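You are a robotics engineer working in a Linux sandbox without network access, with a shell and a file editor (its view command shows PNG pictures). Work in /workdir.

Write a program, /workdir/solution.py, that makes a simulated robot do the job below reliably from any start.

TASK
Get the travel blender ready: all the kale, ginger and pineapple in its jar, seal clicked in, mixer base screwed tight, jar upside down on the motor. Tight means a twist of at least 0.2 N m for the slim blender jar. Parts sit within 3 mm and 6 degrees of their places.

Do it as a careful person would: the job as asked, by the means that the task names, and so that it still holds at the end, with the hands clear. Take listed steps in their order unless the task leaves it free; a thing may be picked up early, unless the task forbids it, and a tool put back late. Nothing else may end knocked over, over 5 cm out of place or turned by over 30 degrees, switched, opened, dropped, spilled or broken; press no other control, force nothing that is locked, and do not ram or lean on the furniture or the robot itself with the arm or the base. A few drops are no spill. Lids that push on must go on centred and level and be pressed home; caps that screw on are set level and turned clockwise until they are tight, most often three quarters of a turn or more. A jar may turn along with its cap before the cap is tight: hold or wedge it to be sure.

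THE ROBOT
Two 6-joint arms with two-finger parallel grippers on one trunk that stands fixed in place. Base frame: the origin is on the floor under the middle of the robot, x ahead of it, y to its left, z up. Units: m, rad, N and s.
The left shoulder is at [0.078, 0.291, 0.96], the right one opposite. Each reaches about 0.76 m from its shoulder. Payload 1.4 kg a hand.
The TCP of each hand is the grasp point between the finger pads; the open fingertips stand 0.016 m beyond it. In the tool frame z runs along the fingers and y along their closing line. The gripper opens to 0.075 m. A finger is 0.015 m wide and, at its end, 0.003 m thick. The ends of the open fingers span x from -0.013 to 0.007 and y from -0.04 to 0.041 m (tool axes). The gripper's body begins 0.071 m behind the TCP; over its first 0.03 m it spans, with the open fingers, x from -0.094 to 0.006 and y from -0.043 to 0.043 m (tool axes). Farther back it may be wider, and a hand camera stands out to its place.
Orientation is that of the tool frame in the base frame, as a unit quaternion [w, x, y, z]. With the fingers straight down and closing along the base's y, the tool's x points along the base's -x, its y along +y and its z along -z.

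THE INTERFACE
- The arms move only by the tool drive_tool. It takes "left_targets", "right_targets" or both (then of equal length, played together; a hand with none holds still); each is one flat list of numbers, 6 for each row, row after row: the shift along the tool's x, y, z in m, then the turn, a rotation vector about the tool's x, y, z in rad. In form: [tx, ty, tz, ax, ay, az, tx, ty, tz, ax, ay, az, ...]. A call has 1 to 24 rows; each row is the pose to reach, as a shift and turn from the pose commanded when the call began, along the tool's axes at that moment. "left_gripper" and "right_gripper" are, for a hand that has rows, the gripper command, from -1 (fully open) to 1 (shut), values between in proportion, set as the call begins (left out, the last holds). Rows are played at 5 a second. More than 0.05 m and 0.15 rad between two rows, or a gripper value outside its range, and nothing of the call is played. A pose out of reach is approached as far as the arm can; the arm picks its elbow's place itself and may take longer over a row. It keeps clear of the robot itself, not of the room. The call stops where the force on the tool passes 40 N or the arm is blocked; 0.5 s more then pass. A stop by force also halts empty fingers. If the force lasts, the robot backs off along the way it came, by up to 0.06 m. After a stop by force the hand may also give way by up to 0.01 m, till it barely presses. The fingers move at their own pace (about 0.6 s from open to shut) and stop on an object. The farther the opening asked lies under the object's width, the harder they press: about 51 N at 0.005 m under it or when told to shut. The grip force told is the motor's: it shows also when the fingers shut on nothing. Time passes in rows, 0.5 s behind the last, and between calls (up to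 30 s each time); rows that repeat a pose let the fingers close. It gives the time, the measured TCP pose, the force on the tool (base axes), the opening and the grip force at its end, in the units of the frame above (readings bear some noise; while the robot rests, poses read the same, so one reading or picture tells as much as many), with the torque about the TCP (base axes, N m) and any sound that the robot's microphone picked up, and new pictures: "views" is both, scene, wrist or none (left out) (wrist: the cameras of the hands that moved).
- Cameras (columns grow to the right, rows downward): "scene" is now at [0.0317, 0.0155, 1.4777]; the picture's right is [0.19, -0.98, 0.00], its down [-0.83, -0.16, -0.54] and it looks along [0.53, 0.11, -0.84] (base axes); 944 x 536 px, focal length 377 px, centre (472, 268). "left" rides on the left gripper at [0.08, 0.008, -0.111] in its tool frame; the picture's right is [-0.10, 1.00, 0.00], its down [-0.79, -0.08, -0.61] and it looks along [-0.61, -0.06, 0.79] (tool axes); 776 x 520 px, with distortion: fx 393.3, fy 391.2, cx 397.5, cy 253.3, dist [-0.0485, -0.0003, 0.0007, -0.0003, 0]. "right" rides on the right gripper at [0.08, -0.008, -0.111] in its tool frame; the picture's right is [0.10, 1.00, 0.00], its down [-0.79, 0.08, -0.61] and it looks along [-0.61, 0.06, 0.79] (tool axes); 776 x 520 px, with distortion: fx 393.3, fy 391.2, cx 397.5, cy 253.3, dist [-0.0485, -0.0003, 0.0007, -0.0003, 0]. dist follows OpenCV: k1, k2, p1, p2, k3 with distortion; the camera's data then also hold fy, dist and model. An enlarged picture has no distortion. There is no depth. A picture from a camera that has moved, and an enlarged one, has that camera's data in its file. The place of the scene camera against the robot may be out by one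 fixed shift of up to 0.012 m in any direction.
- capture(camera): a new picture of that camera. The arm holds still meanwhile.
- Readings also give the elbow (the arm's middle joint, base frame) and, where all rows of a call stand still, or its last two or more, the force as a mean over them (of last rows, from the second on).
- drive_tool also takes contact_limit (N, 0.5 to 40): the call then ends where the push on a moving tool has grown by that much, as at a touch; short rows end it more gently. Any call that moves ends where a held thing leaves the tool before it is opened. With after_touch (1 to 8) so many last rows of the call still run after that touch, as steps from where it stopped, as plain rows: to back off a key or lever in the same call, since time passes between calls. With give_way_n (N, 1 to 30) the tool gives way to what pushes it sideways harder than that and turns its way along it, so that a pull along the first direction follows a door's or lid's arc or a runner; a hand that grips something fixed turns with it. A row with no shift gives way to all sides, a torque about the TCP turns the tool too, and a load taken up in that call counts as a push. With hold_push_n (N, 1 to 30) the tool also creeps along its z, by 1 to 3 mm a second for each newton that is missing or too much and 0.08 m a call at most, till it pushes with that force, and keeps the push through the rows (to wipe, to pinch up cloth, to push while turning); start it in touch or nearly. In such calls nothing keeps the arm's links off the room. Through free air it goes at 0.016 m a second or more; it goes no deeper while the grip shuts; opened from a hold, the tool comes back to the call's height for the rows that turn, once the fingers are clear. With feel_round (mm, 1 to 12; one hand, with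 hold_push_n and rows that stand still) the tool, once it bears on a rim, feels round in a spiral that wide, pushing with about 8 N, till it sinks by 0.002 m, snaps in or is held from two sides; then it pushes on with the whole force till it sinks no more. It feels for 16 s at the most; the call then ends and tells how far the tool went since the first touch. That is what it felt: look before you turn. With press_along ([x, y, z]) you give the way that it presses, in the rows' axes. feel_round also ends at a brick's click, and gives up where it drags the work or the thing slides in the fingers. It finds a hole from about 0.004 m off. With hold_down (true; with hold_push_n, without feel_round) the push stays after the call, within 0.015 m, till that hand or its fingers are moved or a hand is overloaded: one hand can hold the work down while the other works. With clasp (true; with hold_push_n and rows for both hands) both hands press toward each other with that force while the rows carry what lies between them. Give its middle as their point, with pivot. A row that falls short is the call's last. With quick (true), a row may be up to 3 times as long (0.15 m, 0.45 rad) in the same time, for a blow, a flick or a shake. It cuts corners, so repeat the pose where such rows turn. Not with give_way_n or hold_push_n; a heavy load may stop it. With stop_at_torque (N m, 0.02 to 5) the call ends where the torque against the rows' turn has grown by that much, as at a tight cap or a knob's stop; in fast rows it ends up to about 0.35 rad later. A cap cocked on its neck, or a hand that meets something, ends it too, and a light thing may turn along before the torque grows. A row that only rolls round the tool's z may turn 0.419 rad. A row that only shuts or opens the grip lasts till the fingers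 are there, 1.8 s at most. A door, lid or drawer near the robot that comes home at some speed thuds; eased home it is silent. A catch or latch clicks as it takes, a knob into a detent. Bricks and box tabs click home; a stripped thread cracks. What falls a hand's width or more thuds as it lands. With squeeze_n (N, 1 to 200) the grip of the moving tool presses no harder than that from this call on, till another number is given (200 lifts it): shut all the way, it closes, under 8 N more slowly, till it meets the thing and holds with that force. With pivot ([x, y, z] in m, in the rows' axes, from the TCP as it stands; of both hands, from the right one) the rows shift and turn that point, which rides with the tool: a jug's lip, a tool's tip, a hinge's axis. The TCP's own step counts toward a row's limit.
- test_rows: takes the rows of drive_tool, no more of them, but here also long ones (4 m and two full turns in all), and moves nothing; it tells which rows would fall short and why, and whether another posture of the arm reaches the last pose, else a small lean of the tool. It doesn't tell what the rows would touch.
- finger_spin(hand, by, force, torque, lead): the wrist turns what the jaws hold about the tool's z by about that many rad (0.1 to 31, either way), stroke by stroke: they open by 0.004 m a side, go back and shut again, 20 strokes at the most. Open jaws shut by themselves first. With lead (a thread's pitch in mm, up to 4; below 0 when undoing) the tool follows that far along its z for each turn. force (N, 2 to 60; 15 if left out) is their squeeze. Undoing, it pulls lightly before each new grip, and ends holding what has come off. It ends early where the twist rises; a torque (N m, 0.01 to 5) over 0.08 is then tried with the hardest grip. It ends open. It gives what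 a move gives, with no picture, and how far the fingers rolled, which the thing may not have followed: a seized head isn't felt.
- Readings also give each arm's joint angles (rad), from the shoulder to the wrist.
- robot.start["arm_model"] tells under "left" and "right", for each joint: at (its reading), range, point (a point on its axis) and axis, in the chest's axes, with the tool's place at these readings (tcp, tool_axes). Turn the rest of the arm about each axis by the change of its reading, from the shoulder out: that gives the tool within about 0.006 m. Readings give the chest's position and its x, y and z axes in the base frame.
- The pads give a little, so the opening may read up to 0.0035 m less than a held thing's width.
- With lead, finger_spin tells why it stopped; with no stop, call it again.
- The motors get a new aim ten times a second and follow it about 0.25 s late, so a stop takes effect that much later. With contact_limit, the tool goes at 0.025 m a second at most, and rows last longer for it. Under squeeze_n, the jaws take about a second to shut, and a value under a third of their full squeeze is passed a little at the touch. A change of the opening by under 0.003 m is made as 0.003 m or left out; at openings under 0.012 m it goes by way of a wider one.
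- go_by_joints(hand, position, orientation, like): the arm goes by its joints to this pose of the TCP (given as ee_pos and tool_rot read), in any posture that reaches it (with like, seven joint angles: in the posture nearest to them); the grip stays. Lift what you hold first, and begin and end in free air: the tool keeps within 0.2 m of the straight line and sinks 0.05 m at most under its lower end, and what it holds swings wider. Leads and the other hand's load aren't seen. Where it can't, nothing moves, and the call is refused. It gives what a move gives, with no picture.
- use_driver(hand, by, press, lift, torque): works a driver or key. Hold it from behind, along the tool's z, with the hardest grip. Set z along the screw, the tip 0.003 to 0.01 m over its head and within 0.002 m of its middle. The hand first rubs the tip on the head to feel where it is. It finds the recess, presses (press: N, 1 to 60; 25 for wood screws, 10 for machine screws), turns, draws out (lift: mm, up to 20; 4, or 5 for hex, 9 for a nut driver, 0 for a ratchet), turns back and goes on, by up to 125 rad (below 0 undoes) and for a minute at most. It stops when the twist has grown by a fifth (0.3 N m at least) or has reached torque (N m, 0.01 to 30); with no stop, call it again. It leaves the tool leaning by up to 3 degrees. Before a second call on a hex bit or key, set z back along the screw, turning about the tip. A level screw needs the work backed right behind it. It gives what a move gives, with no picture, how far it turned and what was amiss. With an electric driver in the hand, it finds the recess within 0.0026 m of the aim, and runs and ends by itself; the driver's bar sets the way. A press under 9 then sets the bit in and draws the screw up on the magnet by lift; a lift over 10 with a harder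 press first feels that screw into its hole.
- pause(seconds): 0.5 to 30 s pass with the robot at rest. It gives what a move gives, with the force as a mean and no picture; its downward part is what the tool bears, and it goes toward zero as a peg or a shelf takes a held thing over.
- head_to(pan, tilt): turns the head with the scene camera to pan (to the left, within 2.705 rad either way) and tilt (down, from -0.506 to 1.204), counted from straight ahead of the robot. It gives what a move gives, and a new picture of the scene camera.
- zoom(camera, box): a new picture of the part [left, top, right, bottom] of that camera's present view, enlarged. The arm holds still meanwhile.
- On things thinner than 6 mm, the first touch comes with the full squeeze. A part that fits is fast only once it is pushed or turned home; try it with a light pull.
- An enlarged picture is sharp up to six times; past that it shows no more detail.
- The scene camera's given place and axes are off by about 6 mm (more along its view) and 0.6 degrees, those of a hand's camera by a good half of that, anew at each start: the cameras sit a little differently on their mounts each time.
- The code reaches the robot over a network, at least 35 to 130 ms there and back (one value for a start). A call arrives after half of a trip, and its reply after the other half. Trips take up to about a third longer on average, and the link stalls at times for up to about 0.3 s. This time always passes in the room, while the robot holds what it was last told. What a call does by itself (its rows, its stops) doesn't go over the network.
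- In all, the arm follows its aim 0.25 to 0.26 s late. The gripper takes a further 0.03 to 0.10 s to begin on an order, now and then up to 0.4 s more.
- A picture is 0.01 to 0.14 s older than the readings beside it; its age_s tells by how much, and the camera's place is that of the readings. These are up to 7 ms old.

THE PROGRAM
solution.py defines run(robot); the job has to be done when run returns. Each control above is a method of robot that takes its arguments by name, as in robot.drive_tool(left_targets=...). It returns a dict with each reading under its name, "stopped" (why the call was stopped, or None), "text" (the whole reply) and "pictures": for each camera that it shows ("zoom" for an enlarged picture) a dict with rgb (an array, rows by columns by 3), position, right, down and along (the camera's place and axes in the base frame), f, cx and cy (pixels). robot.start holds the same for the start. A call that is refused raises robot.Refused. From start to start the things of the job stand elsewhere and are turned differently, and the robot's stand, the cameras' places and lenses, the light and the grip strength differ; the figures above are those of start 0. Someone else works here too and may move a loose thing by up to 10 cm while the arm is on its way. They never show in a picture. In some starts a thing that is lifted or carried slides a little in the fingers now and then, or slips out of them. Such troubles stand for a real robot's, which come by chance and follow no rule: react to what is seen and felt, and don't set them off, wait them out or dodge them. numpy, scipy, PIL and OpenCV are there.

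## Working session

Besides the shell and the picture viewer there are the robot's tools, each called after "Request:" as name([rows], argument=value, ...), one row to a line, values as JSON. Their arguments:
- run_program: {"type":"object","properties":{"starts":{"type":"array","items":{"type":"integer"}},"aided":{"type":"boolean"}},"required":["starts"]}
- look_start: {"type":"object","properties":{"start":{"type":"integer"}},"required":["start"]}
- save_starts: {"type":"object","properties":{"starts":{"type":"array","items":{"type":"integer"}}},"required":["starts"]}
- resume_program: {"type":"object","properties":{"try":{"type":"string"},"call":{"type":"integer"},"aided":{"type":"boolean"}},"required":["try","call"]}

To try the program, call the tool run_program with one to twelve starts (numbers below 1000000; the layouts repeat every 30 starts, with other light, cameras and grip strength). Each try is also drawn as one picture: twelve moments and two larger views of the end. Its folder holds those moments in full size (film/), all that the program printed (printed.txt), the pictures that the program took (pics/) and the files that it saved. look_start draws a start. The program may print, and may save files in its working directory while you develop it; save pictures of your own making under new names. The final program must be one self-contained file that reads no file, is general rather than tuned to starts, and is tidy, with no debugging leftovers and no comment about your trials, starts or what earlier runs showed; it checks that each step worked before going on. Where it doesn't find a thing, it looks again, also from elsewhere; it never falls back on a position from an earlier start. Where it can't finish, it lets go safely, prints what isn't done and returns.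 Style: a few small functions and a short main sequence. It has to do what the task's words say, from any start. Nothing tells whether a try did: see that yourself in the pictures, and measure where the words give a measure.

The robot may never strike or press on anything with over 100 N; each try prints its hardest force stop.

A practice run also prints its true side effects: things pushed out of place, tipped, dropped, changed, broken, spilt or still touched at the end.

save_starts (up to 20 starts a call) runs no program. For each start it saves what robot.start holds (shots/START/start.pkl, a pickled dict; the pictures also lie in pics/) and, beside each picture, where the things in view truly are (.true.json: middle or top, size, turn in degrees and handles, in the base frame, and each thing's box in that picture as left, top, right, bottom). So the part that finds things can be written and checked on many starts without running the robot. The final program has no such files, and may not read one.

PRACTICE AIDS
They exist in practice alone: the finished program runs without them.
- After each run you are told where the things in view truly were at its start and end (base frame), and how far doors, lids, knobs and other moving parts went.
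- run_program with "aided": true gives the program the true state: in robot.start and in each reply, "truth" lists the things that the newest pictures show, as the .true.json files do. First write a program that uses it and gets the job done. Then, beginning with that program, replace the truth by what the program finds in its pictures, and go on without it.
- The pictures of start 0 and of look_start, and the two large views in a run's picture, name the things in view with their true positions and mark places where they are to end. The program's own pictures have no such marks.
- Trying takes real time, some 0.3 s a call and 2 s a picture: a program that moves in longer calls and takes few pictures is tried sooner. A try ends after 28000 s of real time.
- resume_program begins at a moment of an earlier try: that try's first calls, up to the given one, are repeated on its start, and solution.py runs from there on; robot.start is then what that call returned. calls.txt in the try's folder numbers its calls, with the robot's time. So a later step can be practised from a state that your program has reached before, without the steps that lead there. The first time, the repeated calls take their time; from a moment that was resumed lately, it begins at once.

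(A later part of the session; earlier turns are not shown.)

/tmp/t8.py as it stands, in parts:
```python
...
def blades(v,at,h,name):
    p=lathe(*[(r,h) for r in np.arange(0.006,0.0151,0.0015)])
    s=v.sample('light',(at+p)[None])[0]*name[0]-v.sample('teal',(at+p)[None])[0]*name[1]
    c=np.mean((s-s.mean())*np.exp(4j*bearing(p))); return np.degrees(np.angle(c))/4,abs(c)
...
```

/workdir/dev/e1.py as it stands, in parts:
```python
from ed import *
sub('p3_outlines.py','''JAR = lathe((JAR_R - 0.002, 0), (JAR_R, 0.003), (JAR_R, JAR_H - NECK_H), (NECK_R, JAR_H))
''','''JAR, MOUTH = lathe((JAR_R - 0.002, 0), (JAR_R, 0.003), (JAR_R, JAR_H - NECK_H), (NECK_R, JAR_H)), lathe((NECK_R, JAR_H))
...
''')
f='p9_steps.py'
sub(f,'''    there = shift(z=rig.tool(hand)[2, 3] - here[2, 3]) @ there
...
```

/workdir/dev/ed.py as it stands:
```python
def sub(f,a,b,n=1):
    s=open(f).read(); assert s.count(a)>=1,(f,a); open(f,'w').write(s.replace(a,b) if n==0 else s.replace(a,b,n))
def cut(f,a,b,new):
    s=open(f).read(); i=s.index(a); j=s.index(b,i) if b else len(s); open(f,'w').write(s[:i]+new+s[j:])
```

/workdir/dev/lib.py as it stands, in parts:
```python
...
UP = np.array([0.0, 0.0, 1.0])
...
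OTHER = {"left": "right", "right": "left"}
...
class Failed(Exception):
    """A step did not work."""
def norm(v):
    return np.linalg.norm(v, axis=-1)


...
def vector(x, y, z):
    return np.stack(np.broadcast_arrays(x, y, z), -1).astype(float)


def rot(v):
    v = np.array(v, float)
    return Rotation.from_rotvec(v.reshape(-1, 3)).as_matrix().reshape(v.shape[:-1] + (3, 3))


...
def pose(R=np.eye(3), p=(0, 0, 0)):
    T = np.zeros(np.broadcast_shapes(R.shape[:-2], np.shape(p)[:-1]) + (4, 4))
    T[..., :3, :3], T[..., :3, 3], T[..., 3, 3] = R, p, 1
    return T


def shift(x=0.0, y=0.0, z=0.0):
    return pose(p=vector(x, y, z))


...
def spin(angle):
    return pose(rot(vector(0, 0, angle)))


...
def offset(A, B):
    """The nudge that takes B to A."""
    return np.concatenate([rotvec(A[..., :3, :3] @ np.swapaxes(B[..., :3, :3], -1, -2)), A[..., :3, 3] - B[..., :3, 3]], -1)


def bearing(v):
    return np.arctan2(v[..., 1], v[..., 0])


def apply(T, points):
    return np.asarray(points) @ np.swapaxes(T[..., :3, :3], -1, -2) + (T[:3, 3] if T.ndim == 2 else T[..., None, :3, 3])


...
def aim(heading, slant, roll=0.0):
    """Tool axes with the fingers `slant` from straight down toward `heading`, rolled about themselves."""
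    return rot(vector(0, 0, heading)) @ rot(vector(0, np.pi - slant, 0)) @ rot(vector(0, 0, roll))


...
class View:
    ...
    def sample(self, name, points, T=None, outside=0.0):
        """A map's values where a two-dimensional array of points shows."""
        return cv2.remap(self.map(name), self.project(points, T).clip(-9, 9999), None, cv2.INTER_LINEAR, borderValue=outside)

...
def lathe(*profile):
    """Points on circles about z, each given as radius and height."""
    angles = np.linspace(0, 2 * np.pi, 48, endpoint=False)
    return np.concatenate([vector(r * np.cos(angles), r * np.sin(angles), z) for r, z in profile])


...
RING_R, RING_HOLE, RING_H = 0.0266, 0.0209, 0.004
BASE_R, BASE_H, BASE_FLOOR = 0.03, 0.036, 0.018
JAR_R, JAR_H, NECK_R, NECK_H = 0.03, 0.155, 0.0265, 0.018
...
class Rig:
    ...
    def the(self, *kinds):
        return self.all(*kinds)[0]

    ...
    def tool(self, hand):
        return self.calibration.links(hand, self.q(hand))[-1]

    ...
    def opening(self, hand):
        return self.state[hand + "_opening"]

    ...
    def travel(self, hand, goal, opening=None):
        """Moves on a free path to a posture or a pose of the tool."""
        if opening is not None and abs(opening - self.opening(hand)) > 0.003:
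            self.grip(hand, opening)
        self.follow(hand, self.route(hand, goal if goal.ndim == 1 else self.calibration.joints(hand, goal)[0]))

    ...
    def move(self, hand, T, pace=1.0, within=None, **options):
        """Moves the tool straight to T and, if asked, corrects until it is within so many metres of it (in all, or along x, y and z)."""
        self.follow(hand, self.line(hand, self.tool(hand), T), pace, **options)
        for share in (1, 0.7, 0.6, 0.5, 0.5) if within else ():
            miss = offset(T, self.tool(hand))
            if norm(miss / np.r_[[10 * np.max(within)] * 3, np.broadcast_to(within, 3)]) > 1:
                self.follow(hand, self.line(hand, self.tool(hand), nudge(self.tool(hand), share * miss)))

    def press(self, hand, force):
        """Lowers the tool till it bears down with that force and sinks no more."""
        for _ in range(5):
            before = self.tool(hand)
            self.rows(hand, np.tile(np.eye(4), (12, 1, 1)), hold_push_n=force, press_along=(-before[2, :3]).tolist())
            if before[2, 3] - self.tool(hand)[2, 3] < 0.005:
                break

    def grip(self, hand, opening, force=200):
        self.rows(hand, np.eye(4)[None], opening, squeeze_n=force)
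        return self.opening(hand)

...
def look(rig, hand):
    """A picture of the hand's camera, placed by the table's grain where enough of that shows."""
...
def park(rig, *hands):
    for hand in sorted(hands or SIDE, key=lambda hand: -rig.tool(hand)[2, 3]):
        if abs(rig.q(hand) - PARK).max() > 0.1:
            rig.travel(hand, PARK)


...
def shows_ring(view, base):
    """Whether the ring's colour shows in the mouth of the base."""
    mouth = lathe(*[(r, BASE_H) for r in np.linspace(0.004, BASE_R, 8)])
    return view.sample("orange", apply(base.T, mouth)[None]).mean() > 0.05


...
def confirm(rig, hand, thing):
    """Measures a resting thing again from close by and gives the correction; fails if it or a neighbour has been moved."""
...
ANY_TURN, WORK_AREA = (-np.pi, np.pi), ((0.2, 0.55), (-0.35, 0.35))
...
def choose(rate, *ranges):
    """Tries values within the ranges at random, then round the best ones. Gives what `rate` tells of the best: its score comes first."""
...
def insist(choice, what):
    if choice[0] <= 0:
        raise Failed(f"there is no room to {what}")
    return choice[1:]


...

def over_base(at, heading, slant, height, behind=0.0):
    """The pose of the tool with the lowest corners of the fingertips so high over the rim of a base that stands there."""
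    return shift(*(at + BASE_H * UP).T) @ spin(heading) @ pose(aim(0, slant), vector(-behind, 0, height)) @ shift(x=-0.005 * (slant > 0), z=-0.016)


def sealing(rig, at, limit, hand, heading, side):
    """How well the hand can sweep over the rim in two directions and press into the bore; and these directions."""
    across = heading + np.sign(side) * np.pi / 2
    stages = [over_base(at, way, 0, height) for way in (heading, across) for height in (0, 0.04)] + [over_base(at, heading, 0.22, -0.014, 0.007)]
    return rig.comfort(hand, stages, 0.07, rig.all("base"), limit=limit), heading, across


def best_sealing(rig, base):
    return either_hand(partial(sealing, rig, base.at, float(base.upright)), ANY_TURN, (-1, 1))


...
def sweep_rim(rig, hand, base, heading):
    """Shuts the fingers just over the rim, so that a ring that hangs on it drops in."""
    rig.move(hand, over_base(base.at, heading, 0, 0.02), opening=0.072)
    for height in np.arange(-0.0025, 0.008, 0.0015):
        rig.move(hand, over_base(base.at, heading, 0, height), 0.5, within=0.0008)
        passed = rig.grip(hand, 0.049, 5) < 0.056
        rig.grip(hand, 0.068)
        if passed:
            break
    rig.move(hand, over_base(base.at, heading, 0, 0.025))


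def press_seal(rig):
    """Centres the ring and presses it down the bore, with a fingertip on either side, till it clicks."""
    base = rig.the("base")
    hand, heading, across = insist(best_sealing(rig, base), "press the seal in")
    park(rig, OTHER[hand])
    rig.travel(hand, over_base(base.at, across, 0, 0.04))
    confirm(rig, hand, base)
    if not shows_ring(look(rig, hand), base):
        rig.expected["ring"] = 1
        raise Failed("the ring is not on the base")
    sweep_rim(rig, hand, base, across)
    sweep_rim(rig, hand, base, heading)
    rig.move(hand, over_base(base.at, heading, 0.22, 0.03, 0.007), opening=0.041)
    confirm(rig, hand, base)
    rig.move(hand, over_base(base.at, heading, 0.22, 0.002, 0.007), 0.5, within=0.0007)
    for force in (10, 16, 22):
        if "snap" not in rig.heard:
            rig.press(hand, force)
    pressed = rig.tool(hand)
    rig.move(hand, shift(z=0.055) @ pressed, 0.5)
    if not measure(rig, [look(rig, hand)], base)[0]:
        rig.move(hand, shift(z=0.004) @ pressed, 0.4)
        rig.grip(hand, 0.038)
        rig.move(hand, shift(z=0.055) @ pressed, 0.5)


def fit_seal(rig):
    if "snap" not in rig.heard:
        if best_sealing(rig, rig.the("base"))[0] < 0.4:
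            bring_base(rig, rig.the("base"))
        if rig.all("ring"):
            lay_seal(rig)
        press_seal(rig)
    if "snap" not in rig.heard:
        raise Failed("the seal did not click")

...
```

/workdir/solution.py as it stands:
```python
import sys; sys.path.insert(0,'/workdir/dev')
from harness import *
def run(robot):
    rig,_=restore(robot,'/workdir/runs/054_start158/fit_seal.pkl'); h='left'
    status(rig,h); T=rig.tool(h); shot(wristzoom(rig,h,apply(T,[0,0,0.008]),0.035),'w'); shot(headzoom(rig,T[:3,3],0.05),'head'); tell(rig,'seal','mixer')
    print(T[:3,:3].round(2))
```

```bash
cd /workdir/dev; cat build.sh stub.py seal_only.py trial.py harness.py lg.sh ringlog.sh ed.py views.py
```

```text
#!/bin/bash
cd /workdir/dev
for f in p[0-9]_*.py; do cat $f; echo; done | sed -e :a -e '/^\n*$/{$d;N;ba' -e '}' > lib.py
import sys; sys.path.insert(0,'/workdir/dev')
from trial import *
def run(robot): trial(robot)
import sys; sys.path.insert(0,'/workdir/dev')
from trial import *
def run(robot):
    lib.fill_jar=lib.screw_base=lib.mount=lambda rig:None
    trial(robot)
"""runs lib with tracing; long log in log.txt, crops in sheet*.png, views in views.pkl"""
from harness import *
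import harness,data,traceback,builtins,resource
LOG=[None]; RIG=[None]; DEPTH=[0]
def log(*a):
    if LOG[0] is None: LOG[0]=open('log.txt','w',buffering=1)
    r=RIG[0]; builtins.print('[%3d %3.0fs]'%(r.robot.n,r.state['time']) if r and r.robot else '',' '*DEPTH[0],*a,file=LOG[0])
harness.print=log
def both(*a): log(*a); builtins.print(*a)
lib.print=lambda *a:(both if str(a[0]).startswith(('Not done','Something')) else log)(*a)
def short(a):
    if isinstance(a,Thing): return '%s@%s'%(a.kind,a.at.round(3))
    if isinstance(a,str): return a
    if isinstance(a,np.ndarray) and a.shape==(4,4): return 'T%s z%s'%(a[:3,3].round(3),a[:3,2].round(2))
    return ''
def traced(name,after=None):
    f=getattr(lib,name)
    def g(*a,**k):
        log(name,*filter(None,map(short,a)),k or ''); DEPTH[0]+=1
        try: r=f(*a,**k)
        except Failed as e:
            if not hasattr(e,'told'): e.told=1; both('  !',name,'call',RIG[0].robot.n,e)
            raise
        finally: DEPTH[0]-=1
        if after: after(r,*a)
        return r
    setattr(lib,name,g)
CROPS=[]; VIEWS=[]
def held_error(kind,T):
    return error(kind,T)+(' base '+error('base',T@upside_down(BLENDER_H)) if kind=='blender' else '')
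def keep(label,v,kind,T,score=0,extra={}):
    rig=RIG[0]; im=data.crop(v,kind,T,200); cv2.putText(im,'%d %s %.2f'%(rig.robot.n,label,score),(3,14),0,0.45,(255,0,255),1); CROPS.append(im)
    ims=CROPS+[0*im]*(-len(CROPS)%8)
    for k in range(0,len(ims),40):
        if k+40>=len(CROPS): put('crops%d'%(k//40),np.vstack([np.hstack(ims[i:i+8]) for i in range(k,min(k+40,len(ims)),8)]))
    pickle.dump(dict(label=label,n=rig.robot.n,kind=kind,T=T,png=cv2.imencode('.png',v.rgb)[1],cam=v.T,f=v.f,centre=v.centre,dist=v.dist,wood=v.wood,truth=getattr(rig.robot,'last_truth',None),
                     tools={h:rig.tool(h) for h in SIDE},open={h:rig.opening(h) for h in SIDE},**extra),open('views.pkl','ab'))
FIT=lib.fit; HOLD=[]
def fit(views,shape,T,spread,*a,**k):
    s,T2=FIT(views,shape,T,spread,*a,**k); caller=sys._getframe(1)
    while caller.f_code.co_name.startswith(('<','measure')): caller=caller.f_back
    if caller.f_code.co_name=='check_hold': HOLD[:]=[views]; log('   fit %.2f'%s,(offset(inv(a[0])@T2,inv(a[0])@T)*[57,57,57,1000,1000,1000]).round(1))
    elif caller.f_code.co_name!='search':
        kind=([k for k in SHAPES if SHAPES[k] is shape]+['jar'])[0]; log('fit',kind,'%.2f'%s,'moved',(offset(T2,T)*[57,57,57,1000,1000,1000]).round(1),error(kind,T2))
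        for v in views: keep(caller.f_code.co_name[:7],v,kind,T2,s)
    return s,T2
def error(kind,T):
    rig=RIG[0]; c=[np.array(u['centre']) for u in (getattr(rig.robot,'last_truth',[]) if kind in FOOD else rig.robot.truth.values()) if KEY.get(kind,'?') in u['name']]
    return 'err %s'%((min(((apply(T,[0,0,SIZES['jar' if kind=='blender' else kind][1]/2])-p) for p in c),key=norm))*1000-getattr(rig,'off',0)).round(0) if c else ''
def peek(rig,hand,label):
    """development only: the held thing against the truth"""
    t=rig.held[hand]; p=rig.do('capture',camera=hand)['pictures'][hand]; v=View(p,rig.calibration.camera(hand,rig.q(hand)),rig.wood[hand]); T=rig.tool(hand)@t.T
    keep(label,v,t.kind,T); log('in hand',t.kind,error(t.kind,T),'open',rig.opening(hand),rig.state[hand+'_finger_force'])
def surveyed(r,rig):
    if rig.robot.seen and not hasattr(rig,'off'):
        truth=list(rig.robot.seen.values()); rig.off=np.median([min(((t.at+t.height/2*UP-np.array(u['centre'])) for u in truth if KEY[t.kind] in u['name']),key=norm) for t in rig.things if t.kind in KEY],0)*1000
        checkpoint(rig,'cal',truth=truth)
    log('things',' '.join(short(t) for t in rig.things))
def instrument(peeks=True):
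    lib.fit=fit
    ins=lib.insist
    def insist(c,what): log('plan',what,'%.2f'%c[0]); return ins(c,what)
    lib.insist=insist
    for n in NAMES:
        if hasattr(lib,n): traced(n,AFTER.get(n) if peeks or n=='survey' else None)
    for n in STEPS: traced(n,lambda r,rig,n=n:checkpoint(rig,n))
    def check_neighbours(rig,views,thing,f=lib.check_neighbours):
        log('near',' '.join('%s(%s)'%(o.kind[:3],','.join('%.2f'%(contrast(v,SHAPES[o.kind],o.T,o.T[None],0.003)[0]/SURE[o.kind]) if in_view(rig,v,o) else '-' for v in views)) for o in rig.all(*SURE) if o is not thing))
        return f(rig,views,thing)
    lib.check_neighbours=check_neighbours
    def check_hold(rig,hand,*a,f=lib.check_hold):
        T0=rig.held[hand].T; r=f(rig,hand,*a); t=rig.carried(hand); T0=rig.tool(hand)@T0
        log('  hold moved %.1f'%(r*1000),'before',held_error(t.kind,T0),'after',held_error(t.kind,t.T))
        for v in HOLD[0]: keep('hold',v,t.kind,t.T,extra=dict(T0=T0,hand=hand))
        return r
    lib.check_hold=check_hold
    lg=lib.let_go
    def let_go(rig,hand,*a):
        if peeks and rig.held[hand] and rig.held[hand] not in rig.things: peek(rig,hand,'release')
        return lg(rig,hand,*a)
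    lib.let_go=let_go
NAMES='examine_ring survey put_down free_hands grasp take leave set_down relocate hand_over bring_jar put_in bring_base lay_seal sweep_rim press_seal offer close_on look_for_strays seat fetch'.split()
STEPS='fill_jar fit_seal screw_base mount'.split()
AFTER=dict(survey=surveyed,take=lambda r,rig,hand,*a:peek(rig,hand,'taken'),hand_over=lambda r,rig,giver,*a:peek(rig,OTHER[giver],'handed'),
           sweep_rim=lambda r,rig,hand,base,*a:(keep('swept',lib.look(rig,hand),'base',base.T),tell(rig,'seal','mixer')),
           lay_seal=lambda r,rig:(keep('laid',lib.close_up(rig,rig.the('base')),'base',rig.the('base').T),tell(rig,'seal','mixer')))
def trial(robot,resume=None,steps=None,peeks=True):
    instrument(peeks); R=lib.Rig
    try:
        if resume:
            RIG[0]=rig=restore(robot,resume)[0]
            for s in steps: lib.attempt(rig,getattr(lib,s)) if isinstance(s,str) else s(rig)
        else:
            def make(robot): RIG[0]=R(robot); return RIG[0]
            lib.Rig=make; R.__qualname__='Rig0'; lib.Rig0=R; lib.run(Logged(robot))
    except Exception as e:
        log(traceback.format_exc()); both('ENDED',repr(e),[f.name for f in traceback.extract_tb(e.__traceback__) if f.name not in('g','trial')])
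    both('cpu %.0f rss %d MB'%(time.process_time(),resource.getrusage(0).ru_maxrss/1000))
"""Development harness: logging, checkpoints."""
import sys,os,pickle,time
os.environ['OMP_NUM_THREADS']='1'; os.environ['OPENBLAS_NUM_THREADS']='1'
import lib
from lib import *
cv2.setNumThreads(1)
np.set_printoptions(precision=4,suppress=True,linewidth=200)
class Logged:
    def __init__(s,robot,n=0): s._r=robot; s.n=n; s.start=robot.start; s.Refused=robot.Refused; s.truth={}; s.verbose=False; s.seen={}
    def __getattr__(s,name):
        f=getattr(s._r,name)
        def g(**k):
            r=f(**k); s.n+=1
            for t in r.get('truth',[]): s.truth[t['name']]=t
            if r.get('truth'):
                s.last_truth=r['truth']; s.seen.update({(t['name'],tuple(t['centre'])):t for t in r['truth']})
            if notes(r) or r.get('stopped'): print('  [%d]'%s.n,name,{a:b for a,b in k.items() if 'targets' not in a},'->',r.get('stopped'),notes(r))
            return r
        return g
def notes(r): return ' | '.join(l for l in r['text'].split('\n') if not l.startswith(('left_','right_','time:','chest','head pan','left joints allow','right joints allow','taken')) and 'of its own' not in l)[:400]
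def checkpoint(rig,name,**extra):
    robot=rig.robot; maps=rig.head.maps,rig.head.channels; rig.robot=None; rig.head.maps={}; rig.head.channels=None; rig.state.pop('pictures',None)
    pickle.dump((rig,robot.n,extra),open(name+'.pkl','wb')); rig.robot=robot; rig.head.maps,rig.head.channels=maps
    print('CHECKPOINT',name,'call',robot.n)
def restore(robot,path):
    lib.Rig0=getattr(lib,'Rig0',lib.Rig); rig,n,extra=pickle.load(open(path,'rb')); h=rig.head
    rig.head=View(dict(rgb=h.rgb,f=h.f[0],cx=h.centre[0]+.5,cy=h.centre[1]+.5),h.T)
    rig.heard=getattr(rig,'heard',''); rig.upset=getattr(rig,'upset',set())
    if not hasattr(rig,'expected'): rig.expected={'motor':1,'jar':1,'base':1,'ring':1,**FOOD}; rig.doubted=[]; rig.room=Room(rig.head)
    if robot: rig.robot=Logged(robot,n); rig.state.update(robot.start)
    return rig,extra
def headzoom(rig,P,r):
    w=rig.head; f0=rig.lens['f']; c=np.array([rig.lens['cx'],rig.lens['cy']])
    X=apply(inv(w.T),np.array(P,float)); u,v=X[:2]/X[2]*f0+c; s=max(f0*r/X[2],536/12)
    p=rig.do('zoom',camera='scene',box=[int(u-s*944/536),int(v-s),int(u+s*944/536),int(v+s)])['pictures']['zoom']
    return View(p,w.T,w.wood)
def spheres_on(rig,v,hands=SIDE):
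    im=np.clip(v.rgb*1.6,0,255).astype(np.uint8)
    for h in hands:
        for p,r in zip(*rig.spheres(h,rig.q(h))):
            z=apply(inv(v.T),p)[2]
            if z>0.05: cv2.circle(im,tuple(np.int32(v.project(p).clip(-9999,9999))),int(r*v.f[0]/z),(255,0,255),1)
    return im
def put(name,im): cv2.imwrite(name+'.png',im[...,::-1])
def thing(rig,kind): return [t for t in rig.things if t.kind==kind][0]
def wristzoom(rig,hand,P,r):
    T=rig.calibration.camera(hand,rig.q(hand)); X=apply(inv(T),np.array(P,float)); u,v=X[:2]/X[2]*392+(397,253); s=max(392*r/X[2],44)
    u=np.clip(u,s*1.5,776-s*1.5); v=np.clip(v,s,520-s)
    p=rig.do('zoom',camera=hand,box=[int(u-s*1.49),int(v-s),int(u+s*1.49),int(v+s)])['pictures']['zoom']
    N=chain(hand,rig.q(hand))[-1]@rig.calibration.mounts[hand]
    return View(p,T@inv(N)@camera_pose(p),rig.wood[hand])
SHOTS=[]
def shot(v,label='',gain=1.4,w=520):
    im=v if isinstance(v,np.ndarray) else v.rgb
    im=cv2.resize(np.clip(im*float(gain),0,255).astype(np.uint8),(w,int(w*im.shape[0]/im.shape[1])),interpolation=cv2.INTER_AREA); im=np.pad(im,((0,max(0,int(w*0.675)-im.shape[0])),(0,0),(0,0)))[:int(w*0.675)]
    cv2.putText(im,'%d %s'%(len(SHOTS),label),(4,16),0,0.55,(255,0,255),2); SHOTS.append(im)
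    ims=SHOTS+[0*im]*(-len(SHOTS)%3)
    for k in range(0,len(ims),12): put('sheet%d'%(k//12),np.vstack([np.hstack(ims[i:i+3]) for i in range(k,min(k+12,len(ims)),3)]))
def tell(rig,*names):
    for n in names:
        for k,t in rig.robot.truth.items():
            if n in k: print('    truth',k,t['centre'],t['size'],'yaw',t['yaw'],'tilt',t['tilt'],t['foot_top_z'])
def status(rig,hand,label=''):
    s=rig.state; T=rig.tool(hand)
    print(label,'[%d] t=%.0f'%(rig.robot.n,s['time']),hand,T[:3,3].round(4),'open',s[hand+'_opening'],'ff',s[hand+'_finger_force'],'F',s[hand+'_force'],'M',s[hand+'_wrist_torque'])
def heading_to(hand,p): return bearing(np.array(p)-[0.06,0.3*SIDE[hand],0])
def track(rig,hand,label=''):
    """true blender pose against the model"""
    rig.do('capture',camera='scene'); rig.do('capture',camera=hand); t=rig.robot.truth; a,j=np.array(t['small mixer base']['centre']),np.array(t['slim blender jar']['centre'])
    b=rig.held[hand]; B=rig.tool(hand)@b.T; ax=unit(j-a); R=rig.tool(hand)[:3,:3]
    print(label,'[%d] t=%.0f'%(rig.robot.n,rig.state['time']),'jar-model in blender frame',(B[:3,:3].T@(j-apply(B,[0,0,BLENDER_H-JAR_H/2]))*1000).round(1),'tool: jar',(apply(inv(rig.tool(hand)),j)*1000).round(1),'axis',(R.T@ax).round(3),'model',b.T[:3,2].round(3),'down',(-R[2]).round(2),'open',rig.opening(hand),rig.state[hand+'_finger_force'])
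KEY={'kale':'kale','ginger':'nub','pineapple':'pineapple','ring':'seal','base':'mixer','jar':'jar','motor':'motor','blender':'jar'}
def true_things(rig):
    """all things from the newest scene + wrist pictures"""
    return rig.robot.last_truth
def compare(rig,truth):
    out=[]
    for t in rig.things:
        c=[np.array(u['centre']) for u in truth if KEY.get(t.kind,'?') in u['name']]
        if c: d=min(((t.at+t.height/2*UP-p) for p in c),key=norm); out.append((t.kind,d*1000))
    m=np.median([d for _,d in out],0); print('offset',m.round(1),' '.join('%s(%.0f,%.0f)'%(k[:3],*(d-m)[:2]) for k,d in out))
#!/bin/bash
# lg.sh run from to : log lines between two call numbers
awk -v a=$2 -v b=${3:-9999} '/^\[/{n=substr($0,2,index($0,"]")); split(n,p," "); c=p[1]+0; if(c>=a&&c<=b) print}' /workdir/runs/$1/log.txt | grep -v "${4:- near }" | sed 's/the commanded pose is now the measured one//g; s/  */ /g; s/stopped in row [0-9]* ([a-z]* hand): [a-z ]*; *$//' | cut -c1-${W:-170}
for r in /workdir/runs/$1_*; do echo == ${r##*/}; awk '/lay_seal/{f=1} f' $r/log.txt | grep -E "closed ring|close_on.*ring|move the ring|hold moved|drive_tool.*stopped|!" | head -${2:-10}| sed 's/  */ /g; s/the commanded.*//; s/^\[ *\([0-9]*\) [0-9]*s\]/\1/; s/close_on.*z\[/z[/' | cut -c1-110; done
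def sub(f,a,b,n=1):
    s=open(f).read(); assert s.count(a)>=1,(f,a); open(f,'w').write(s.replace(a,b) if n==0 else s.replace(a,b,n))
def cut(f,a,b,new):
    s=open(f).read(); i=s.index(a); j=s.index(b,i) if b else len(s); open(f,'w').write(s[:i]+new+s[j:])
import pickle,glob,cv2,numpy as np
from lib import *
def views(run):
    out=[]
    for r in sorted(glob.glob('/workdir/runs/'+run)):
        try: f=open(r+'/views.pkl','rb')
        except FileNotFoundError: continue
        while True:
            try: d=pickle.load(f)
            except EOFError: break
            d['run']=r.split('/')[-1]; out.append(d)
    return out
def rgb(d): return cv2.imdecode(d['png'],1)
def view(d): return View(dict(rgb=rgb(d),f=d['f'][0],fy=d['f'][1],cx=d['centre'][0]+.5,cy=d['centre'][1]+.5,dist=d['dist']),d['cam'],d['wood'])
```

```bash
cd /workdir/dev; cat > /tmp/e.py <<'EOF'
from ed import *
cut('p9_steps.py','def press_seal(rig):','def fit_seal','''def between_blades(rig, hand, base):
    """The heading at which the fingers can go down the bore between the four blades."""
    view, points = look(rig, hand), apply(base.T, lathe(*[(r, BLADE_H) for r in np.linspace(0.006, 0.015, 10)]))[None]
    steel = view.sample("light", points) - view.sample("teal", points)
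    blade = np.angle(np.mean((steel - steel.mean()) * np.exp(4j * bearing(points - base.at)))) / 4

    def rate(heading):
        comfort = rig.comfort(hand, [in_bore(base.at, heading, height) for height in (-0.014, 0.04)], BORE_OPENING, [base])
        return np.minimum(comfort / 0.6, 1) * (0.02 + np.sin(2 * (heading - blade)) ** 2) * (1 - 0.02 * norm(offset(in_bore(base.at, heading, 0), rig.tool(hand)))), heading

    return insist(choose(rate, ANY_TURN), "reach into the base")[0]


def press_seal(rig):
    """Centres the ring and presses it down the bore, with a fingertip on either side, till it clicks."""
    base = rig.the("base")
    hand, heading, across = insist(best_sealing(rig, base), "press the seal in")
    park(rig, OTHER[hand])
    rig.travel(hand, over_base(base.at, across, 0, 0.04))
    confirm(rig, hand, base)
    if not shows_ring(look(rig, hand), base):
        rig.expected["ring"] = 1
        raise Failed("the ring is not on the base")
    sweep_rim(rig, hand, base, across)
    sweep_rim(rig, hand, base, heading)
    confirm(rig, hand, base)
    heading = between_blades(rig, hand, base)
    rig.travel(hand, in_bore(base.at, heading, 0.03), BORE_OPENING)
    confirm(rig, hand, base)
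    rig.move(hand, in_bore(base.at, heading, 0.002), 0.5, within=0.0007)
    for force in (10, 16, 22):
        if "snap" not in rig.heard:
            rig.press(hand, force)
            print("pressed", force, (rig.tool(hand)[:3, 3] - in_bore(base.at, heading, 0)[:3, 3]) * 1000, rig.opening(hand))
    rig.move(hand, in_bore(base.at, heading, -0.008), 0.4)
    rig.grip(hand, BORE_OPENING - 0.005)
    rig.move(hand, in_bore(base.at, heading, 0.03), 0.5)
    confirm(rig, hand, base)


''')
sub('p9_steps.py','''def over_base(at, heading, slant, height, behind=0.0):
    """The pose of the tool with the lowest corners of the fingertips so high over the rim of a base that stands there."""
    return shift(*(at + BASE_H * UP).T) @ spin(heading) @ pose(aim(0, slant), vector(-behind, 0, height)) @ shift(x=-0.005 * (slant > 0), z=-0.016)
''','''BORE_OPENING = 0.0395


def over_base(at, heading, height):
    """The pose of the tool with the fingertips so high over the rim of a base that stands there."""
    return shift(*(at + (BASE_H + height) * UP).T) @ pose(aim(heading, 0)) @ shift(z=-0.016)


def in_bore(at, heading, height):
    """Likewise, but leaning so that the fingers, which widen backward, fit into the bore."""
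    return over_base(at, heading, height) @ pose(rot([0, -0.22, 0]), [0.007, 0, 0.016]) @ shift(x=-0.005, z=-0.016)
''')
sub('p9_steps.py','[over_base(at, way, 0, height) for way in (heading, across) for height in (0, 0.04)] + [over_base(at, heading, 0.22, -0.014, 0.007)]','[over_base(at, way, height) for way in (heading, across) for height in (0, 0.04)] + [in_bore(at, heading, -0.014)]')
sub('p9_steps.py','heading, 0, 0.02)','heading, 0.02)')
sub('p9_steps.py','heading, 0, height), 0.5','heading, height), 0.5')
sub('p9_steps.py','heading, 0, 0.025)','heading, 0.03)')
sub('p9_steps.py','across, 0, 0.04)','across, 0.04)')
sub('p3_outlines.py','BASE_R, BASE_H, BASE_FLOOR = 0.03, 0.036, 0.018','BASE_R, BASE_H, BASE_FLOOR, BLADE_H = 0.03, 0.036, 0.018, 0.029')
EOF
PYTHONPATH=. python3 /tmp/e.py && ./build.sh && python3 - <<'EOF'
from lib import *
def old(at, heading, slant, height, behind=0.0):
    return shift(*(at + BASE_H * UP).T) @ spin(heading) @ pose(aim(0, slant), vector(-behind, 0, height)) @ shift(x=-0.005 * (slant > 0), z=-0.016)
at=np.array([.4,.1,.74])
print(abs(old(at,0.7,0.22,-0.01,0.007)-in_bore(at,0.7,-0.01)).max(), abs(old(at,0.7,0,-0.01)-over_base(at,0.7,-0.01)).max())
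print(in_bore(np.array([at,at]),np.array([0.1,0.2]),0.01).shape,in_bore(at,np.array([0.1,0.2]),0.01).shape)
EOF
grep -n "over_base" p9_steps.py
```

```text
1.942890293094024e-16 0.0
(2, 4, 4) (2, 4, 4)
106:def over_base(at, heading, height):
113:    return over_base(at, heading, height) @ pose(rot([0, -0.22, 0]), [0.007, 0, 0.016]) @ shift(x=-0.005, z=-0.016)
119:    stages = [over_base(at, way, height) for way in (heading, across) for height in (0, 0.04)] + [in_bore(at, heading, -0.014)]
182:    rig.move(hand, over_base(base.at, heading, 0.02), opening=0.072)
184:        rig.move(hand, over_base(base.at, heading, height), 0.5, within=0.0008)
189:    rig.move(hand, over_base(base.at, heading, 0.03))
210:    rig.travel(hand, over_base(base.at, across, 0.04))
```

```bash
cd /workdir/dev; cat > /tmp/e.py <<'EOF'
from ed import *
sub('p9_steps.py','''    rig.move(hand, in_bore(base.at, heading, -0.008), 0.4)
    rig.grip(hand, BORE_OPENING - 0.005)
    rig.move(hand, in_bore(base.at, heading, 0.03), 0.5)
    confirm(rig, hand, base)
''','''    rig.move(hand, shift(z=0.005) @ rig.tool(hand), 0.4)
    rig.grip(hand, BORE_OPENING - 0.005)
    rig.move(hand, shift(z=0.045) @ rig.tool(hand), 0.5)
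''')
EOF
PYTHONPATH=. python3 /tmp/e.py && ./build.sh && cp seal_only.py ../solution.py
```

```text
(no output)
```

Request:
run_program(starts=[181,158,164,160,162,165,167,169], aided=true)

```text
start 181: the program ran to its end; ended at 198 s after 145 calls; force stops 0; side effects: none; picture: runs/056_start181/film.png
truly, at the start (base frame, m): small mixer base middle [0.476, -0.107, 0.758], turned -106.0 degrees; pineapple cube middle [0.281, 0.048, 0.752], turned -73.0 degrees; pineapple cube middle [0.462, 0.0, 0.752], turned -144.0 degrees; pineapple cube middle [0.535, 0.245, 0.752], turned 115.0 degrees; ginger nub middle [0.464, 0.261, 0.751], turned -83.0 degrees; kale wad middle [0.422, 0.088, 0.752], turned 57.0 degrees; kale wad middle [0.357, 0.022, 0.752], turned 75.0 degrees; kale wad middle [0.441, 0.314, 0.752], turned 129.0 degrees; seal ring middle [0.735, -0.055, 0.757], turned -45.0 degrees; slim blender jar middle [0.609, 0.024, 0.817], turned 110.0 degrees; ginger shot pack middle [0.244, 0.477, 0.758], turned 43.0 degrees; green mailer right lid wing middle [0.151, 0.541, 0.741], turned to 0.0 degrees (shut 90.0, open 0.0); green mailer lid middle [0.083, 0.606, 0.741], turned to -0.0 degrees (shut 90.0, open 0.0); green mailer tuck flap middle [0.134, 0.657, 0.741], turned to 0.0 degrees (shut 90.0, open 0.0); green mailer back wall middle [0.03, 0.553, 0.741], turned to -0.0 degrees (shut 90.0, open 0.0); leaflet middle [0.257, 0.78, 0.873], turned -45.0 degrees
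truly, at the end (base frame, m): small mixer base middle [0.476, -0.107, 0.758], turned -101.0 degrees; pineapple cube middle [0.281, 0.048, 0.752], turned -73.0 degrees; pineapple cube middle [0.462, 0.0, 0.752], turned -144.0 degrees; pineapple cube middle [0.535, 0.245, 0.752], turned 115.0 degrees; ginger nub middle [0.464, 0.261, 0.751], turned -83.0 degrees; kale wad middle [0.422, 0.088, 0.752], turned 57.0 degrees; kale wad middle [0.357, 0.022, 0.752], turned 75.0 degrees; kale wad middle [0.441, 0.314, 0.752], turned 129.0 degrees; seal ring middle [0.476, -0.107, 0.76], turned -77.0 degrees; slim blender jar middle [0.609, 0.024, 0.817], turned 110.0 degrees
truly, parts that move: green mailer right lid wing turns from 90 (shut) to 0 (open) degrees: 0 at the start, 0 to 0 on the way, 0 at the end; green mailer lid turns from 90 (shut) to 0 (open) degrees: -0 at the start, -0 to -0 on the way, -0 at the end; green mailer tuck flap turns from 90 (shut) to 0 (open) degrees: 0 at the start, 0 to 0 on the way, 0 at the end; green mailer back wall turns from 90 (shut) to 0 (open) degrees: -0 at the start, -0 to -0 on the way, -0 at the end
cpu 43 rss 338 MB

start 158: the program ran to its end; ended at 288 s after 179 calls; force stops 0; side effects: none; picture: runs/056_start158/film.png
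truly, at the start (base frame, m): small mixer base middle [0.496, 0.317, 0.758], turned 173.0 degrees; pineapple cube middle [0.247, 0.262, 0.764], turned -69.0 degrees; pineapple cube middle [0.291, 0.086, 0.752], turned 70.0 degrees; pineapple cube middle [0.392, -0.012, 0.752], turned -41.0 degrees; ginger nub middle [0.528, 0.015, 0.751], turned 43.0 degrees; kale wad middle [0.245, 0.426, 0.752], turned 100.0 degrees; kale wad middle [0.394, 0.326, 0.752], turned -92.0 degrees; kale wad middle [0.363, 0.245, 0.764], turned -68.0 degrees; seal ring middle [0.689, -0.046, 0.757], turned -12.0 degrees; slim blender jar middle [0.614, 0.207, 0.817], turned 135.0 degrees; small chopping board middle [0.313, 0.241, 0.746], turned -48.0 degrees; travel blender motor middle [0.513, 0.173, 0.791], turned -45.0 degrees; leaflet middle [0.684, 0.361, 0.873], turned -44.0 degrees
truly, at the end (base frame, m): small mixer base middle [0.497, 0.313, 0.758], turned 172.0 degrees; pineapple cube middle [0.247, 0.262, 0.764], turned -69.0 degrees; pineapple cube middle [0.291, 0.086, 0.752], turned 70.0 degrees; pineapple cube middle [0.392, -0.012, 0.752], turned -41.0 degrees; ginger nub middle [0.528, 0.015, 0.751], turned 43.0 degrees; kale wad middle [0.245, 0.426, 0.752], turned 100.0 degrees; kale wad middle [0.394, 0.326, 0.752], turned -92.0 degrees; kale wad middle [0.363, 0.245, 0.764], turned -68.0 degrees; seal ring middle [0.497, 0.313, 0.76], turned -6.0 degrees; slim blender jar middle [0.614, 0.207, 0.817], turned 135.0 degrees
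truly, parts that move: green mailer right lid wing turns from 90 (shut) to 0 (open) degrees: 0 at the start, 0 to 0 on the way, 0 at the end
cpu 54 rss 346 MB

start 164: the program ran to its end; ended at 519 s after 371 calls; force stops 0; side effects: none; picture: runs/056_start164/film.png
truly, at the start (base frame, m): small mixer base middle [0.477, -0.05, 0.758], turned 128.0 degrees; pineapple cube middle [0.409, 0.091, 0.752], turned 14.0 degrees; pineapple cube middle [0.5, 0.293, 0.752], turned -158.0 degrees; pineapple cube middle [0.35, 0.208, 0.764], turned -50.0 degrees; ginger nub middle [0.547, 0.076, 0.751], turned -48.0 degrees; kale wad middle [0.366, 0.435, 0.752], turned 23.0 degrees; kale wad middle [0.289, 0.144, 0.752], turned 44.0 degrees; kale wad middle [0.478, 0.128, 0.752], turned -48.0 degrees; seal ring middle [0.676, 0.003, 0.757], turned -47.0 degrees; slim blender jar middle [0.684, 0.135, 0.817], turned 140.0 degrees; small chopping board middle [0.329, 0.274, 0.746], turned -45.0 degrees; travel blender motor middle [0.548, 0.209, 0.791], turned -45.0 degrees; ginger shot pack middle [0.244, 0.548, 0.758], turned 43.0 degrees; leaflet middle [0.712, 0.429, 0.873], turned -62.0 degrees; green mailer right outer wall middle [0.056, 0.49, 0.741], turned to 0.0 degrees (shut 90.0, open 0.0); green mailer right back ear middle [0.105, 0.547, 0.741], turned to 0.0 degrees (shut 90.0, open 0.0)
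truly, at the end (base frame, m): small mixer base middle [0.27, 0.296, 0.77], turned 89.0 degrees; pineapple cube middle [0.409, 0.091, 0.752], turned 14.0 degrees; pineapple cube middle [0.5, 0.293, 0.752], turned -158.0 degrees; pineapple cube middle [0.35, 0.208, 0.764], turned -50.0 degrees; ginger nub middle [0.547, 0.076, 0.751], turned -48.0 degrees; kale wad middle [0.366, 0.435, 0.752], turned 23.0 degrees; kale wad middle [0.289, 0.144, 0.752], turned 44.0 degrees; kale wad middle [0.478, 0.128, 0.752], turned -48.0 degrees; seal ring middle [0.27, 0.296, 0.772], turned -131.0 degrees; slim blender jar middle [0.684, 0.135, 0.817], turned 140.0 degrees
truly, parts that move: green mailer right outer wall turns from 90 (shut) to 0 (open) degrees: 0 at the start, 0 to 0 on the way, 0 at the end; green mailer right back ear turns from 90 (shut) to 0 (open) degrees: 0 at the start, 0 to 0 on the way, 0 at the end; green mailer right lid wing turns from 90 (shut) to 0 (open) degrees: 0 at the start, 0 to 0 on the way, 0 at the end; green mailer right inner wall turns from 90 (shut) to 0 (open) degrees: 0 at the start, 0 to 0 on the way, 0 at the end
  ! fit_seal call 161 the seal did not click
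  ! fit_seal call 222 the seal did not click
  ! fit_seal call 275 the seal did not click
  ! press_seal call 300 the base is not where it was seen
cpu 88 rss 347 MB

start 160: the program ran to its end; ended at 199 s after 142 calls; force stops 0; side effects: none; picture: runs/056_start160/film.png
truly, at the start (base frame, m): small mixer base middle [0.434, -0.05, 0.758], turned 125.0 degrees; pineapple cube middle [0.316, 0.042, 0.752], turned -126.0 degrees; pineapple cube middle [0.275, -0.016, 0.752], turned 83.0 degrees; pineapple cube middle [0.59, 0.101, 0.752], turned 123.0 degrees; ginger nub middle [0.496, -0.012, 0.751], turned -62.0 degrees; kale wad middle [0.381, 0.062, 0.752], turned 123.0 degrees; kale wad middle [0.195, 0.099, 0.752], turned -106.0 degrees; kale wad middle [0.217, 0.395, 0.752], turned -173.0 degrees; seal ring middle [0.634, -0.062, 0.757], turned -31.0 degrees; slim blender jar middle [0.53, 0.047, 0.817], turned 141.0 degrees; small chopping board middle [0.269, 0.219, 0.746], turned -45.0 degrees; travel blender motor middle [0.477, 0.138, 0.791], turned -45.0 degrees; leaflet middle [0.625, 0.339, 0.873], turned -27.0 degrees; drying rest middle [0.634, -0.062, 0.747], turned -31.0 degrees
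truly, at the end (base frame, m): small mixer base middle [0.436, -0.05, 0.758], turned 121.0 degrees; pineapple cube middle [0.316, 0.042, 0.752], turned -126.0 degrees; pineapple cube middle [0.275, -0.016, 0.752], turned 83.0 degrees; pineapple cube middle [0.59, 0.101, 0.752], turned 123.0 degrees; ginger nub middle [0.496, -0.012, 0.751], turned -62.0 degrees; kale wad middle [0.381, 0.062, 0.752], turned 123.0 degrees; kale wad middle [0.195, 0.099, 0.752], turned -106.0 degrees; kale wad middle [0.217, 0.395, 0.752], turned -173.0 degrees; seal ring middle [0.436, -0.05, 0.76], turned 19.0 degrees; slim blender jar middle [0.531, 0.045, 0.817], turned 145.0 degrees
cpu 46 rss 339 MB

start 162: the program ran to its end; ended at 181 s after 140 calls; force stops 0; side effects: none; picture: runs/056_start162/film.png
truly, at the start (base frame, m): small mixer base middle [0.505, -0.16, 0.758], turned -91.0 degrees; pineapple cube middle [0.263, 0.31, 0.752], turned -163.0 degrees; pineapple cube middle [0.525, 0.199, 0.752], turned 106.0 degrees; pineapple cube middle [0.361, -0.112, 0.752], turned -158.0 degrees; ginger nub middle [0.403, 0.263, 0.751], turned -6.0 degrees; kale wad middle [0.351, -0.027, 0.752], turned -142.0 degrees; kale wad middle [0.448, 0.211, 0.752], turned 169.0 degrees; kale wad middle [0.42, -0.048, 0.752], turned 155.0 degrees; seal ring middle [0.647, -0.087, 0.757], turned -56.0 degrees; slim blender jar middle [0.679, 0.013, 0.817], turned 141.0 degrees; small chopping board middle [0.339, 0.148, 0.746], turned -45.0 degrees; ginger shot pack middle [0.244, 0.407, 0.758], turned 43.0 degrees; travel blender motor middle [0.548, 0.067, 0.791], turned -45.0 degrees
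truly, at the end (base frame, m): small mixer base middle [0.508, -0.154, 0.758], turned -91.0 degrees; pineapple cube middle [0.263, 0.31, 0.752], turned -163.0 degrees; pineapple cube middle [0.525, 0.199, 0.752], turned 106.0 degrees; pineapple cube middle [0.361, -0.112, 0.752], turned -158.0 degrees; ginger nub middle [0.403, 0.263, 0.751], turned -6.0 degrees; kale wad middle [0.351, -0.027, 0.752], turned -142.0 degrees; kale wad middle [0.448, 0.211, 0.752], turned 169.0 degrees; kale wad middle [0.42, -0.048, 0.752], turned 155.0 degrees; seal ring middle [0.508, -0.154, 0.76], turned -60.0 degrees; slim blender jar middle [0.679, 0.013, 0.817], turned 141.0 degrees
cpu 42 rss 375 MB

start 165: the program ran to its end; ended at 220 s after 157 calls; force stops 0; side effects: none; picture: runs/056_start165/film.png
truly, at the start (base frame, m): small mixer base middle [0.504, 0.02, 0.758], turned -63.0 degrees; pineapple cube middle [0.23, 0.27, 0.764], turned -69.0 degrees; pineapple cube middle [0.421, 0.293, 0.752], turned 83.0 degrees; pineapple cube middle [0.315, 0.182, 0.764], turned -53.0 degrees; ginger nub middle [0.617, 0.156, 0.751], turned 50.0 degrees; kale wad middle [0.389, 0.058, 0.752], turned 115.0 degrees; kale wad middle [0.269, 0.117, 0.752], turned -113.0 degrees; kale wad middle [0.415, 0.106, 0.752], turned -165.0 degrees; seal ring middle [0.619, -0.097, 0.757], turned -83.0 degrees; slim blender jar middle [0.646, 0.089, 0.817], turned 154.0 degrees; small chopping board middle [0.297, 0.25, 0.746], turned -48.0 degrees; travel blender motor middle [0.513, 0.173, 0.791], turned -45.0 degrees; leaflet middle [0.619, 0.391, 0.873], turned -51.0 degrees; ginger shot pack middle [0.209, 0.513, 0.758], turned 43.0 degrees;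 drying rest middle [0.619, -0.097, 0.747], turned -83.0 degrees
truly, at the end (base frame, m): small mixer base middle [0.448, -0.078, 0.758], turned -81.0 degrees; pineapple cube middle [0.23, 0.27, 0.764], turned -69.0 degrees; pineapple cube middle [0.421, 0.293, 0.752], turned 83.0 degrees; pineapple cube middle [0.315, 0.182, 0.764], turned -53.0 degrees; ginger nub middle [0.617, 0.156, 0.751], turned 50.0 degrees; kale wad middle [0.389, 0.058, 0.752], turned 115.0 degrees; kale wad middle [0.269, 0.117, 0.752], turned -113.0 degrees; kale wad middle [0.415, 0.106, 0.752], turned -165.0 degrees; seal ring middle [0.448, -0.078, 0.76], turned -60.0 degrees; slim blender jar middle [0.646, 0.089, 0.817], turned 154.0 degrees
truly, parts that move: green mailer right back ear turns from 90 (shut) to 0 (open) degrees: 0 at the start, 0 to 0 on the way, 0 at the end
cpu 47 rss 342 MB

start 167: the program ran to its end; ended at 192 s after 142 calls; force stops 0; side effects: none; picture: runs/056_start167/film.png
truly, at the start (base frame, m): small mixer base middle [0.409, -0.065, 0.758], turned -115.0 degrees; pineapple cube middle [0.344, 0.013, 0.752], turned 177.0 degrees; pineapple cube middle [0.298, 0.231, 0.764], turned -51.0 degrees; pineapple cube middle [0.397, 0.342, 0.752], turned 132.0 degrees; ginger nub middle [0.519, 0.018, 0.751], turned 67.0 degrees; kale wad middle [0.257, 0.13, 0.752], turned 155.0 degrees; kale wad middle [0.328, 0.302, 0.764], turned -52.0 degrees; kale wad middle [0.467, 0.271, 0.752], turned -70.0 degrees; seal ring middle [0.652, -0.155, 0.757], turned -18.0 degrees; slim blender jar middle [0.655, 0.005, 0.817], turned 145.0 degrees; small chopping board middle [0.326, 0.26, 0.746], turned -44.0 degrees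; travel blender motor middle [0.548, 0.138, 0.791], turned -45.0 degrees; ginger shot pack middle [0.244, 0.477, 0.758], turned 43.0 degrees
truly, at the end (base frame, m): small mixer base middle [0.413, -0.065, 0.758], turned -115.0 degrees; pineapple cube middle [0.344, 0.013, 0.752], turned 177.0 degrees; pineapple cube middle [0.298, 0.231, 0.764], turned -51.0 degrees; pineapple cube middle [0.397, 0.342, 0.752], turned 132.0 degrees; ginger nub middle [0.519, 0.018, 0.751], turned 67.0 degrees; kale wad middle [0.257, 0.13, 0.752], turned 155.0 degrees; kale wad middle [0.328, 0.302, 0.764], turned -52.0 degrees; kale wad middle [0.467, 0.271, 0.752], turned -70.0 degrees; seal ring middle [0.413, -0.065, 0.76], turned -34.0 degrees; slim blender jar middle [0.655, 0.005, 0.817], turned 145.0 degrees
truly, parts that move: green mailer right lid wing turns from 90 (shut) to 0 (open) degrees: 0 at the start, 0 to 0 on the way, 0 at the end
  ! lay_seal call 80 the right hand lost its hold
cpu 45 rss 336 MB

start 169: the program ran to its end; ended at 238 s after 172 calls; force stops 0; side effects: none; picture: runs/056_start169/film.png
truly, at the start (base frame, m): small mixer base middle [0.513, -0.102, 0.758], turned 22.0 degrees; pineapple cube middle [0.518, 0.229, 0.752], turned -88.0 degrees; pineapple cube middle [0.382, 0.12, 0.764], turned -52.0 degrees; pineapple cube middle [0.411, -0.087, 0.752], turned 11.0 degrees; ginger nub middle [0.34, 0.301, 0.751], turned -166.0 degrees; kale wad middle [0.35, 0.016, 0.752], turned 134.0 degrees; kale wad middle [0.443, -0.025, 0.752], turned 174.0 degrees; kale wad middle [0.569, 0.155, 0.752], turned -18.0 degrees; seal ring middle [0.67, -0.234, 0.757], turned -28.0 degrees; slim blender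 jar middle [0.712, -0.068, 0.817], turned 155.0 degrees; small chopping board middle [0.41, 0.148, 0.746], turned -45.0 degrees; green mailer right inner wall middle [0.165, 0.311, 0.741], turned to 0.0 degrees (shut 90.0, open 0.0); ginger shot pack middle [0.315, 0.407, 0.758], turned 43.0 degrees; travel blender motor middle [0.619, 0.067, 0.791], turned -45.0 degrees; green mailer right back ear middle [0.176, 0.406, 0.741], turned to 0.0 degrees (shut 90.0, open 0.0); green mailer right lid wing middle [0.221, 0.47, 0.741], turned to 0.0 degrees (shut 90.0, open 0.0)
truly, at the end (base frame, m): small mixer base middle [0.25, 0.145, 0.758], turned -14.0 degrees; pineapple cube middle [0.518, 0.229, 0.752], turned -88.0 degrees; pineapple cube middle [0.382, 0.12, 0.764], turned -52.0 degrees; pineapple cube middle [0.411, -0.087, 0.752], turned 11.0 degrees; ginger nub middle [0.34, 0.301, 0.751], turned -166.0 degrees; kale wad middle [0.35, 0.016, 0.752], turned 134.0 degrees; kale wad middle [0.443, -0.025, 0.752], turned 174.0 degrees; kale wad middle [0.569, 0.155, 0.752], turned -18.0 degrees; seal ring middle [0.25, 0.145, 0.76], turned 155.0 degrees; slim blender jar middle [0.712, -0.068, 0.817], turned 155.0 degrees
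truly, parts that move: green mailer right inner wall turns from 90 (shut) to 0 (open) degrees: 0 at the start, 0 to 0 on the way, 0 at the end; green mailer right back ear turns from 90 (shut) to 0 (open) degrees: 0 at the start, 0 to 0 on the way, 0 at the end; green mailer right lid wing turns from 90 (shut) to 0 (open) degrees: 0 at the start, 0 to 0 on the way, 0 at the end; green mailer right front ear turns from 90 (shut) to 0 (open) degrees: -0 at the start, -0 to -0 on the way, -0 at the end; green mailer right wall top turns from 90 (shut) to 0 (open) degrees: 0 at the start, 0 to 0 on the way, 0 at the end; green mailer right outer wall turns from 90 (shut) to 0 (open) degrees: 0 at the start, 0 to 0 on the way, 0 at the end
cpu 47 rss 371 MB
```

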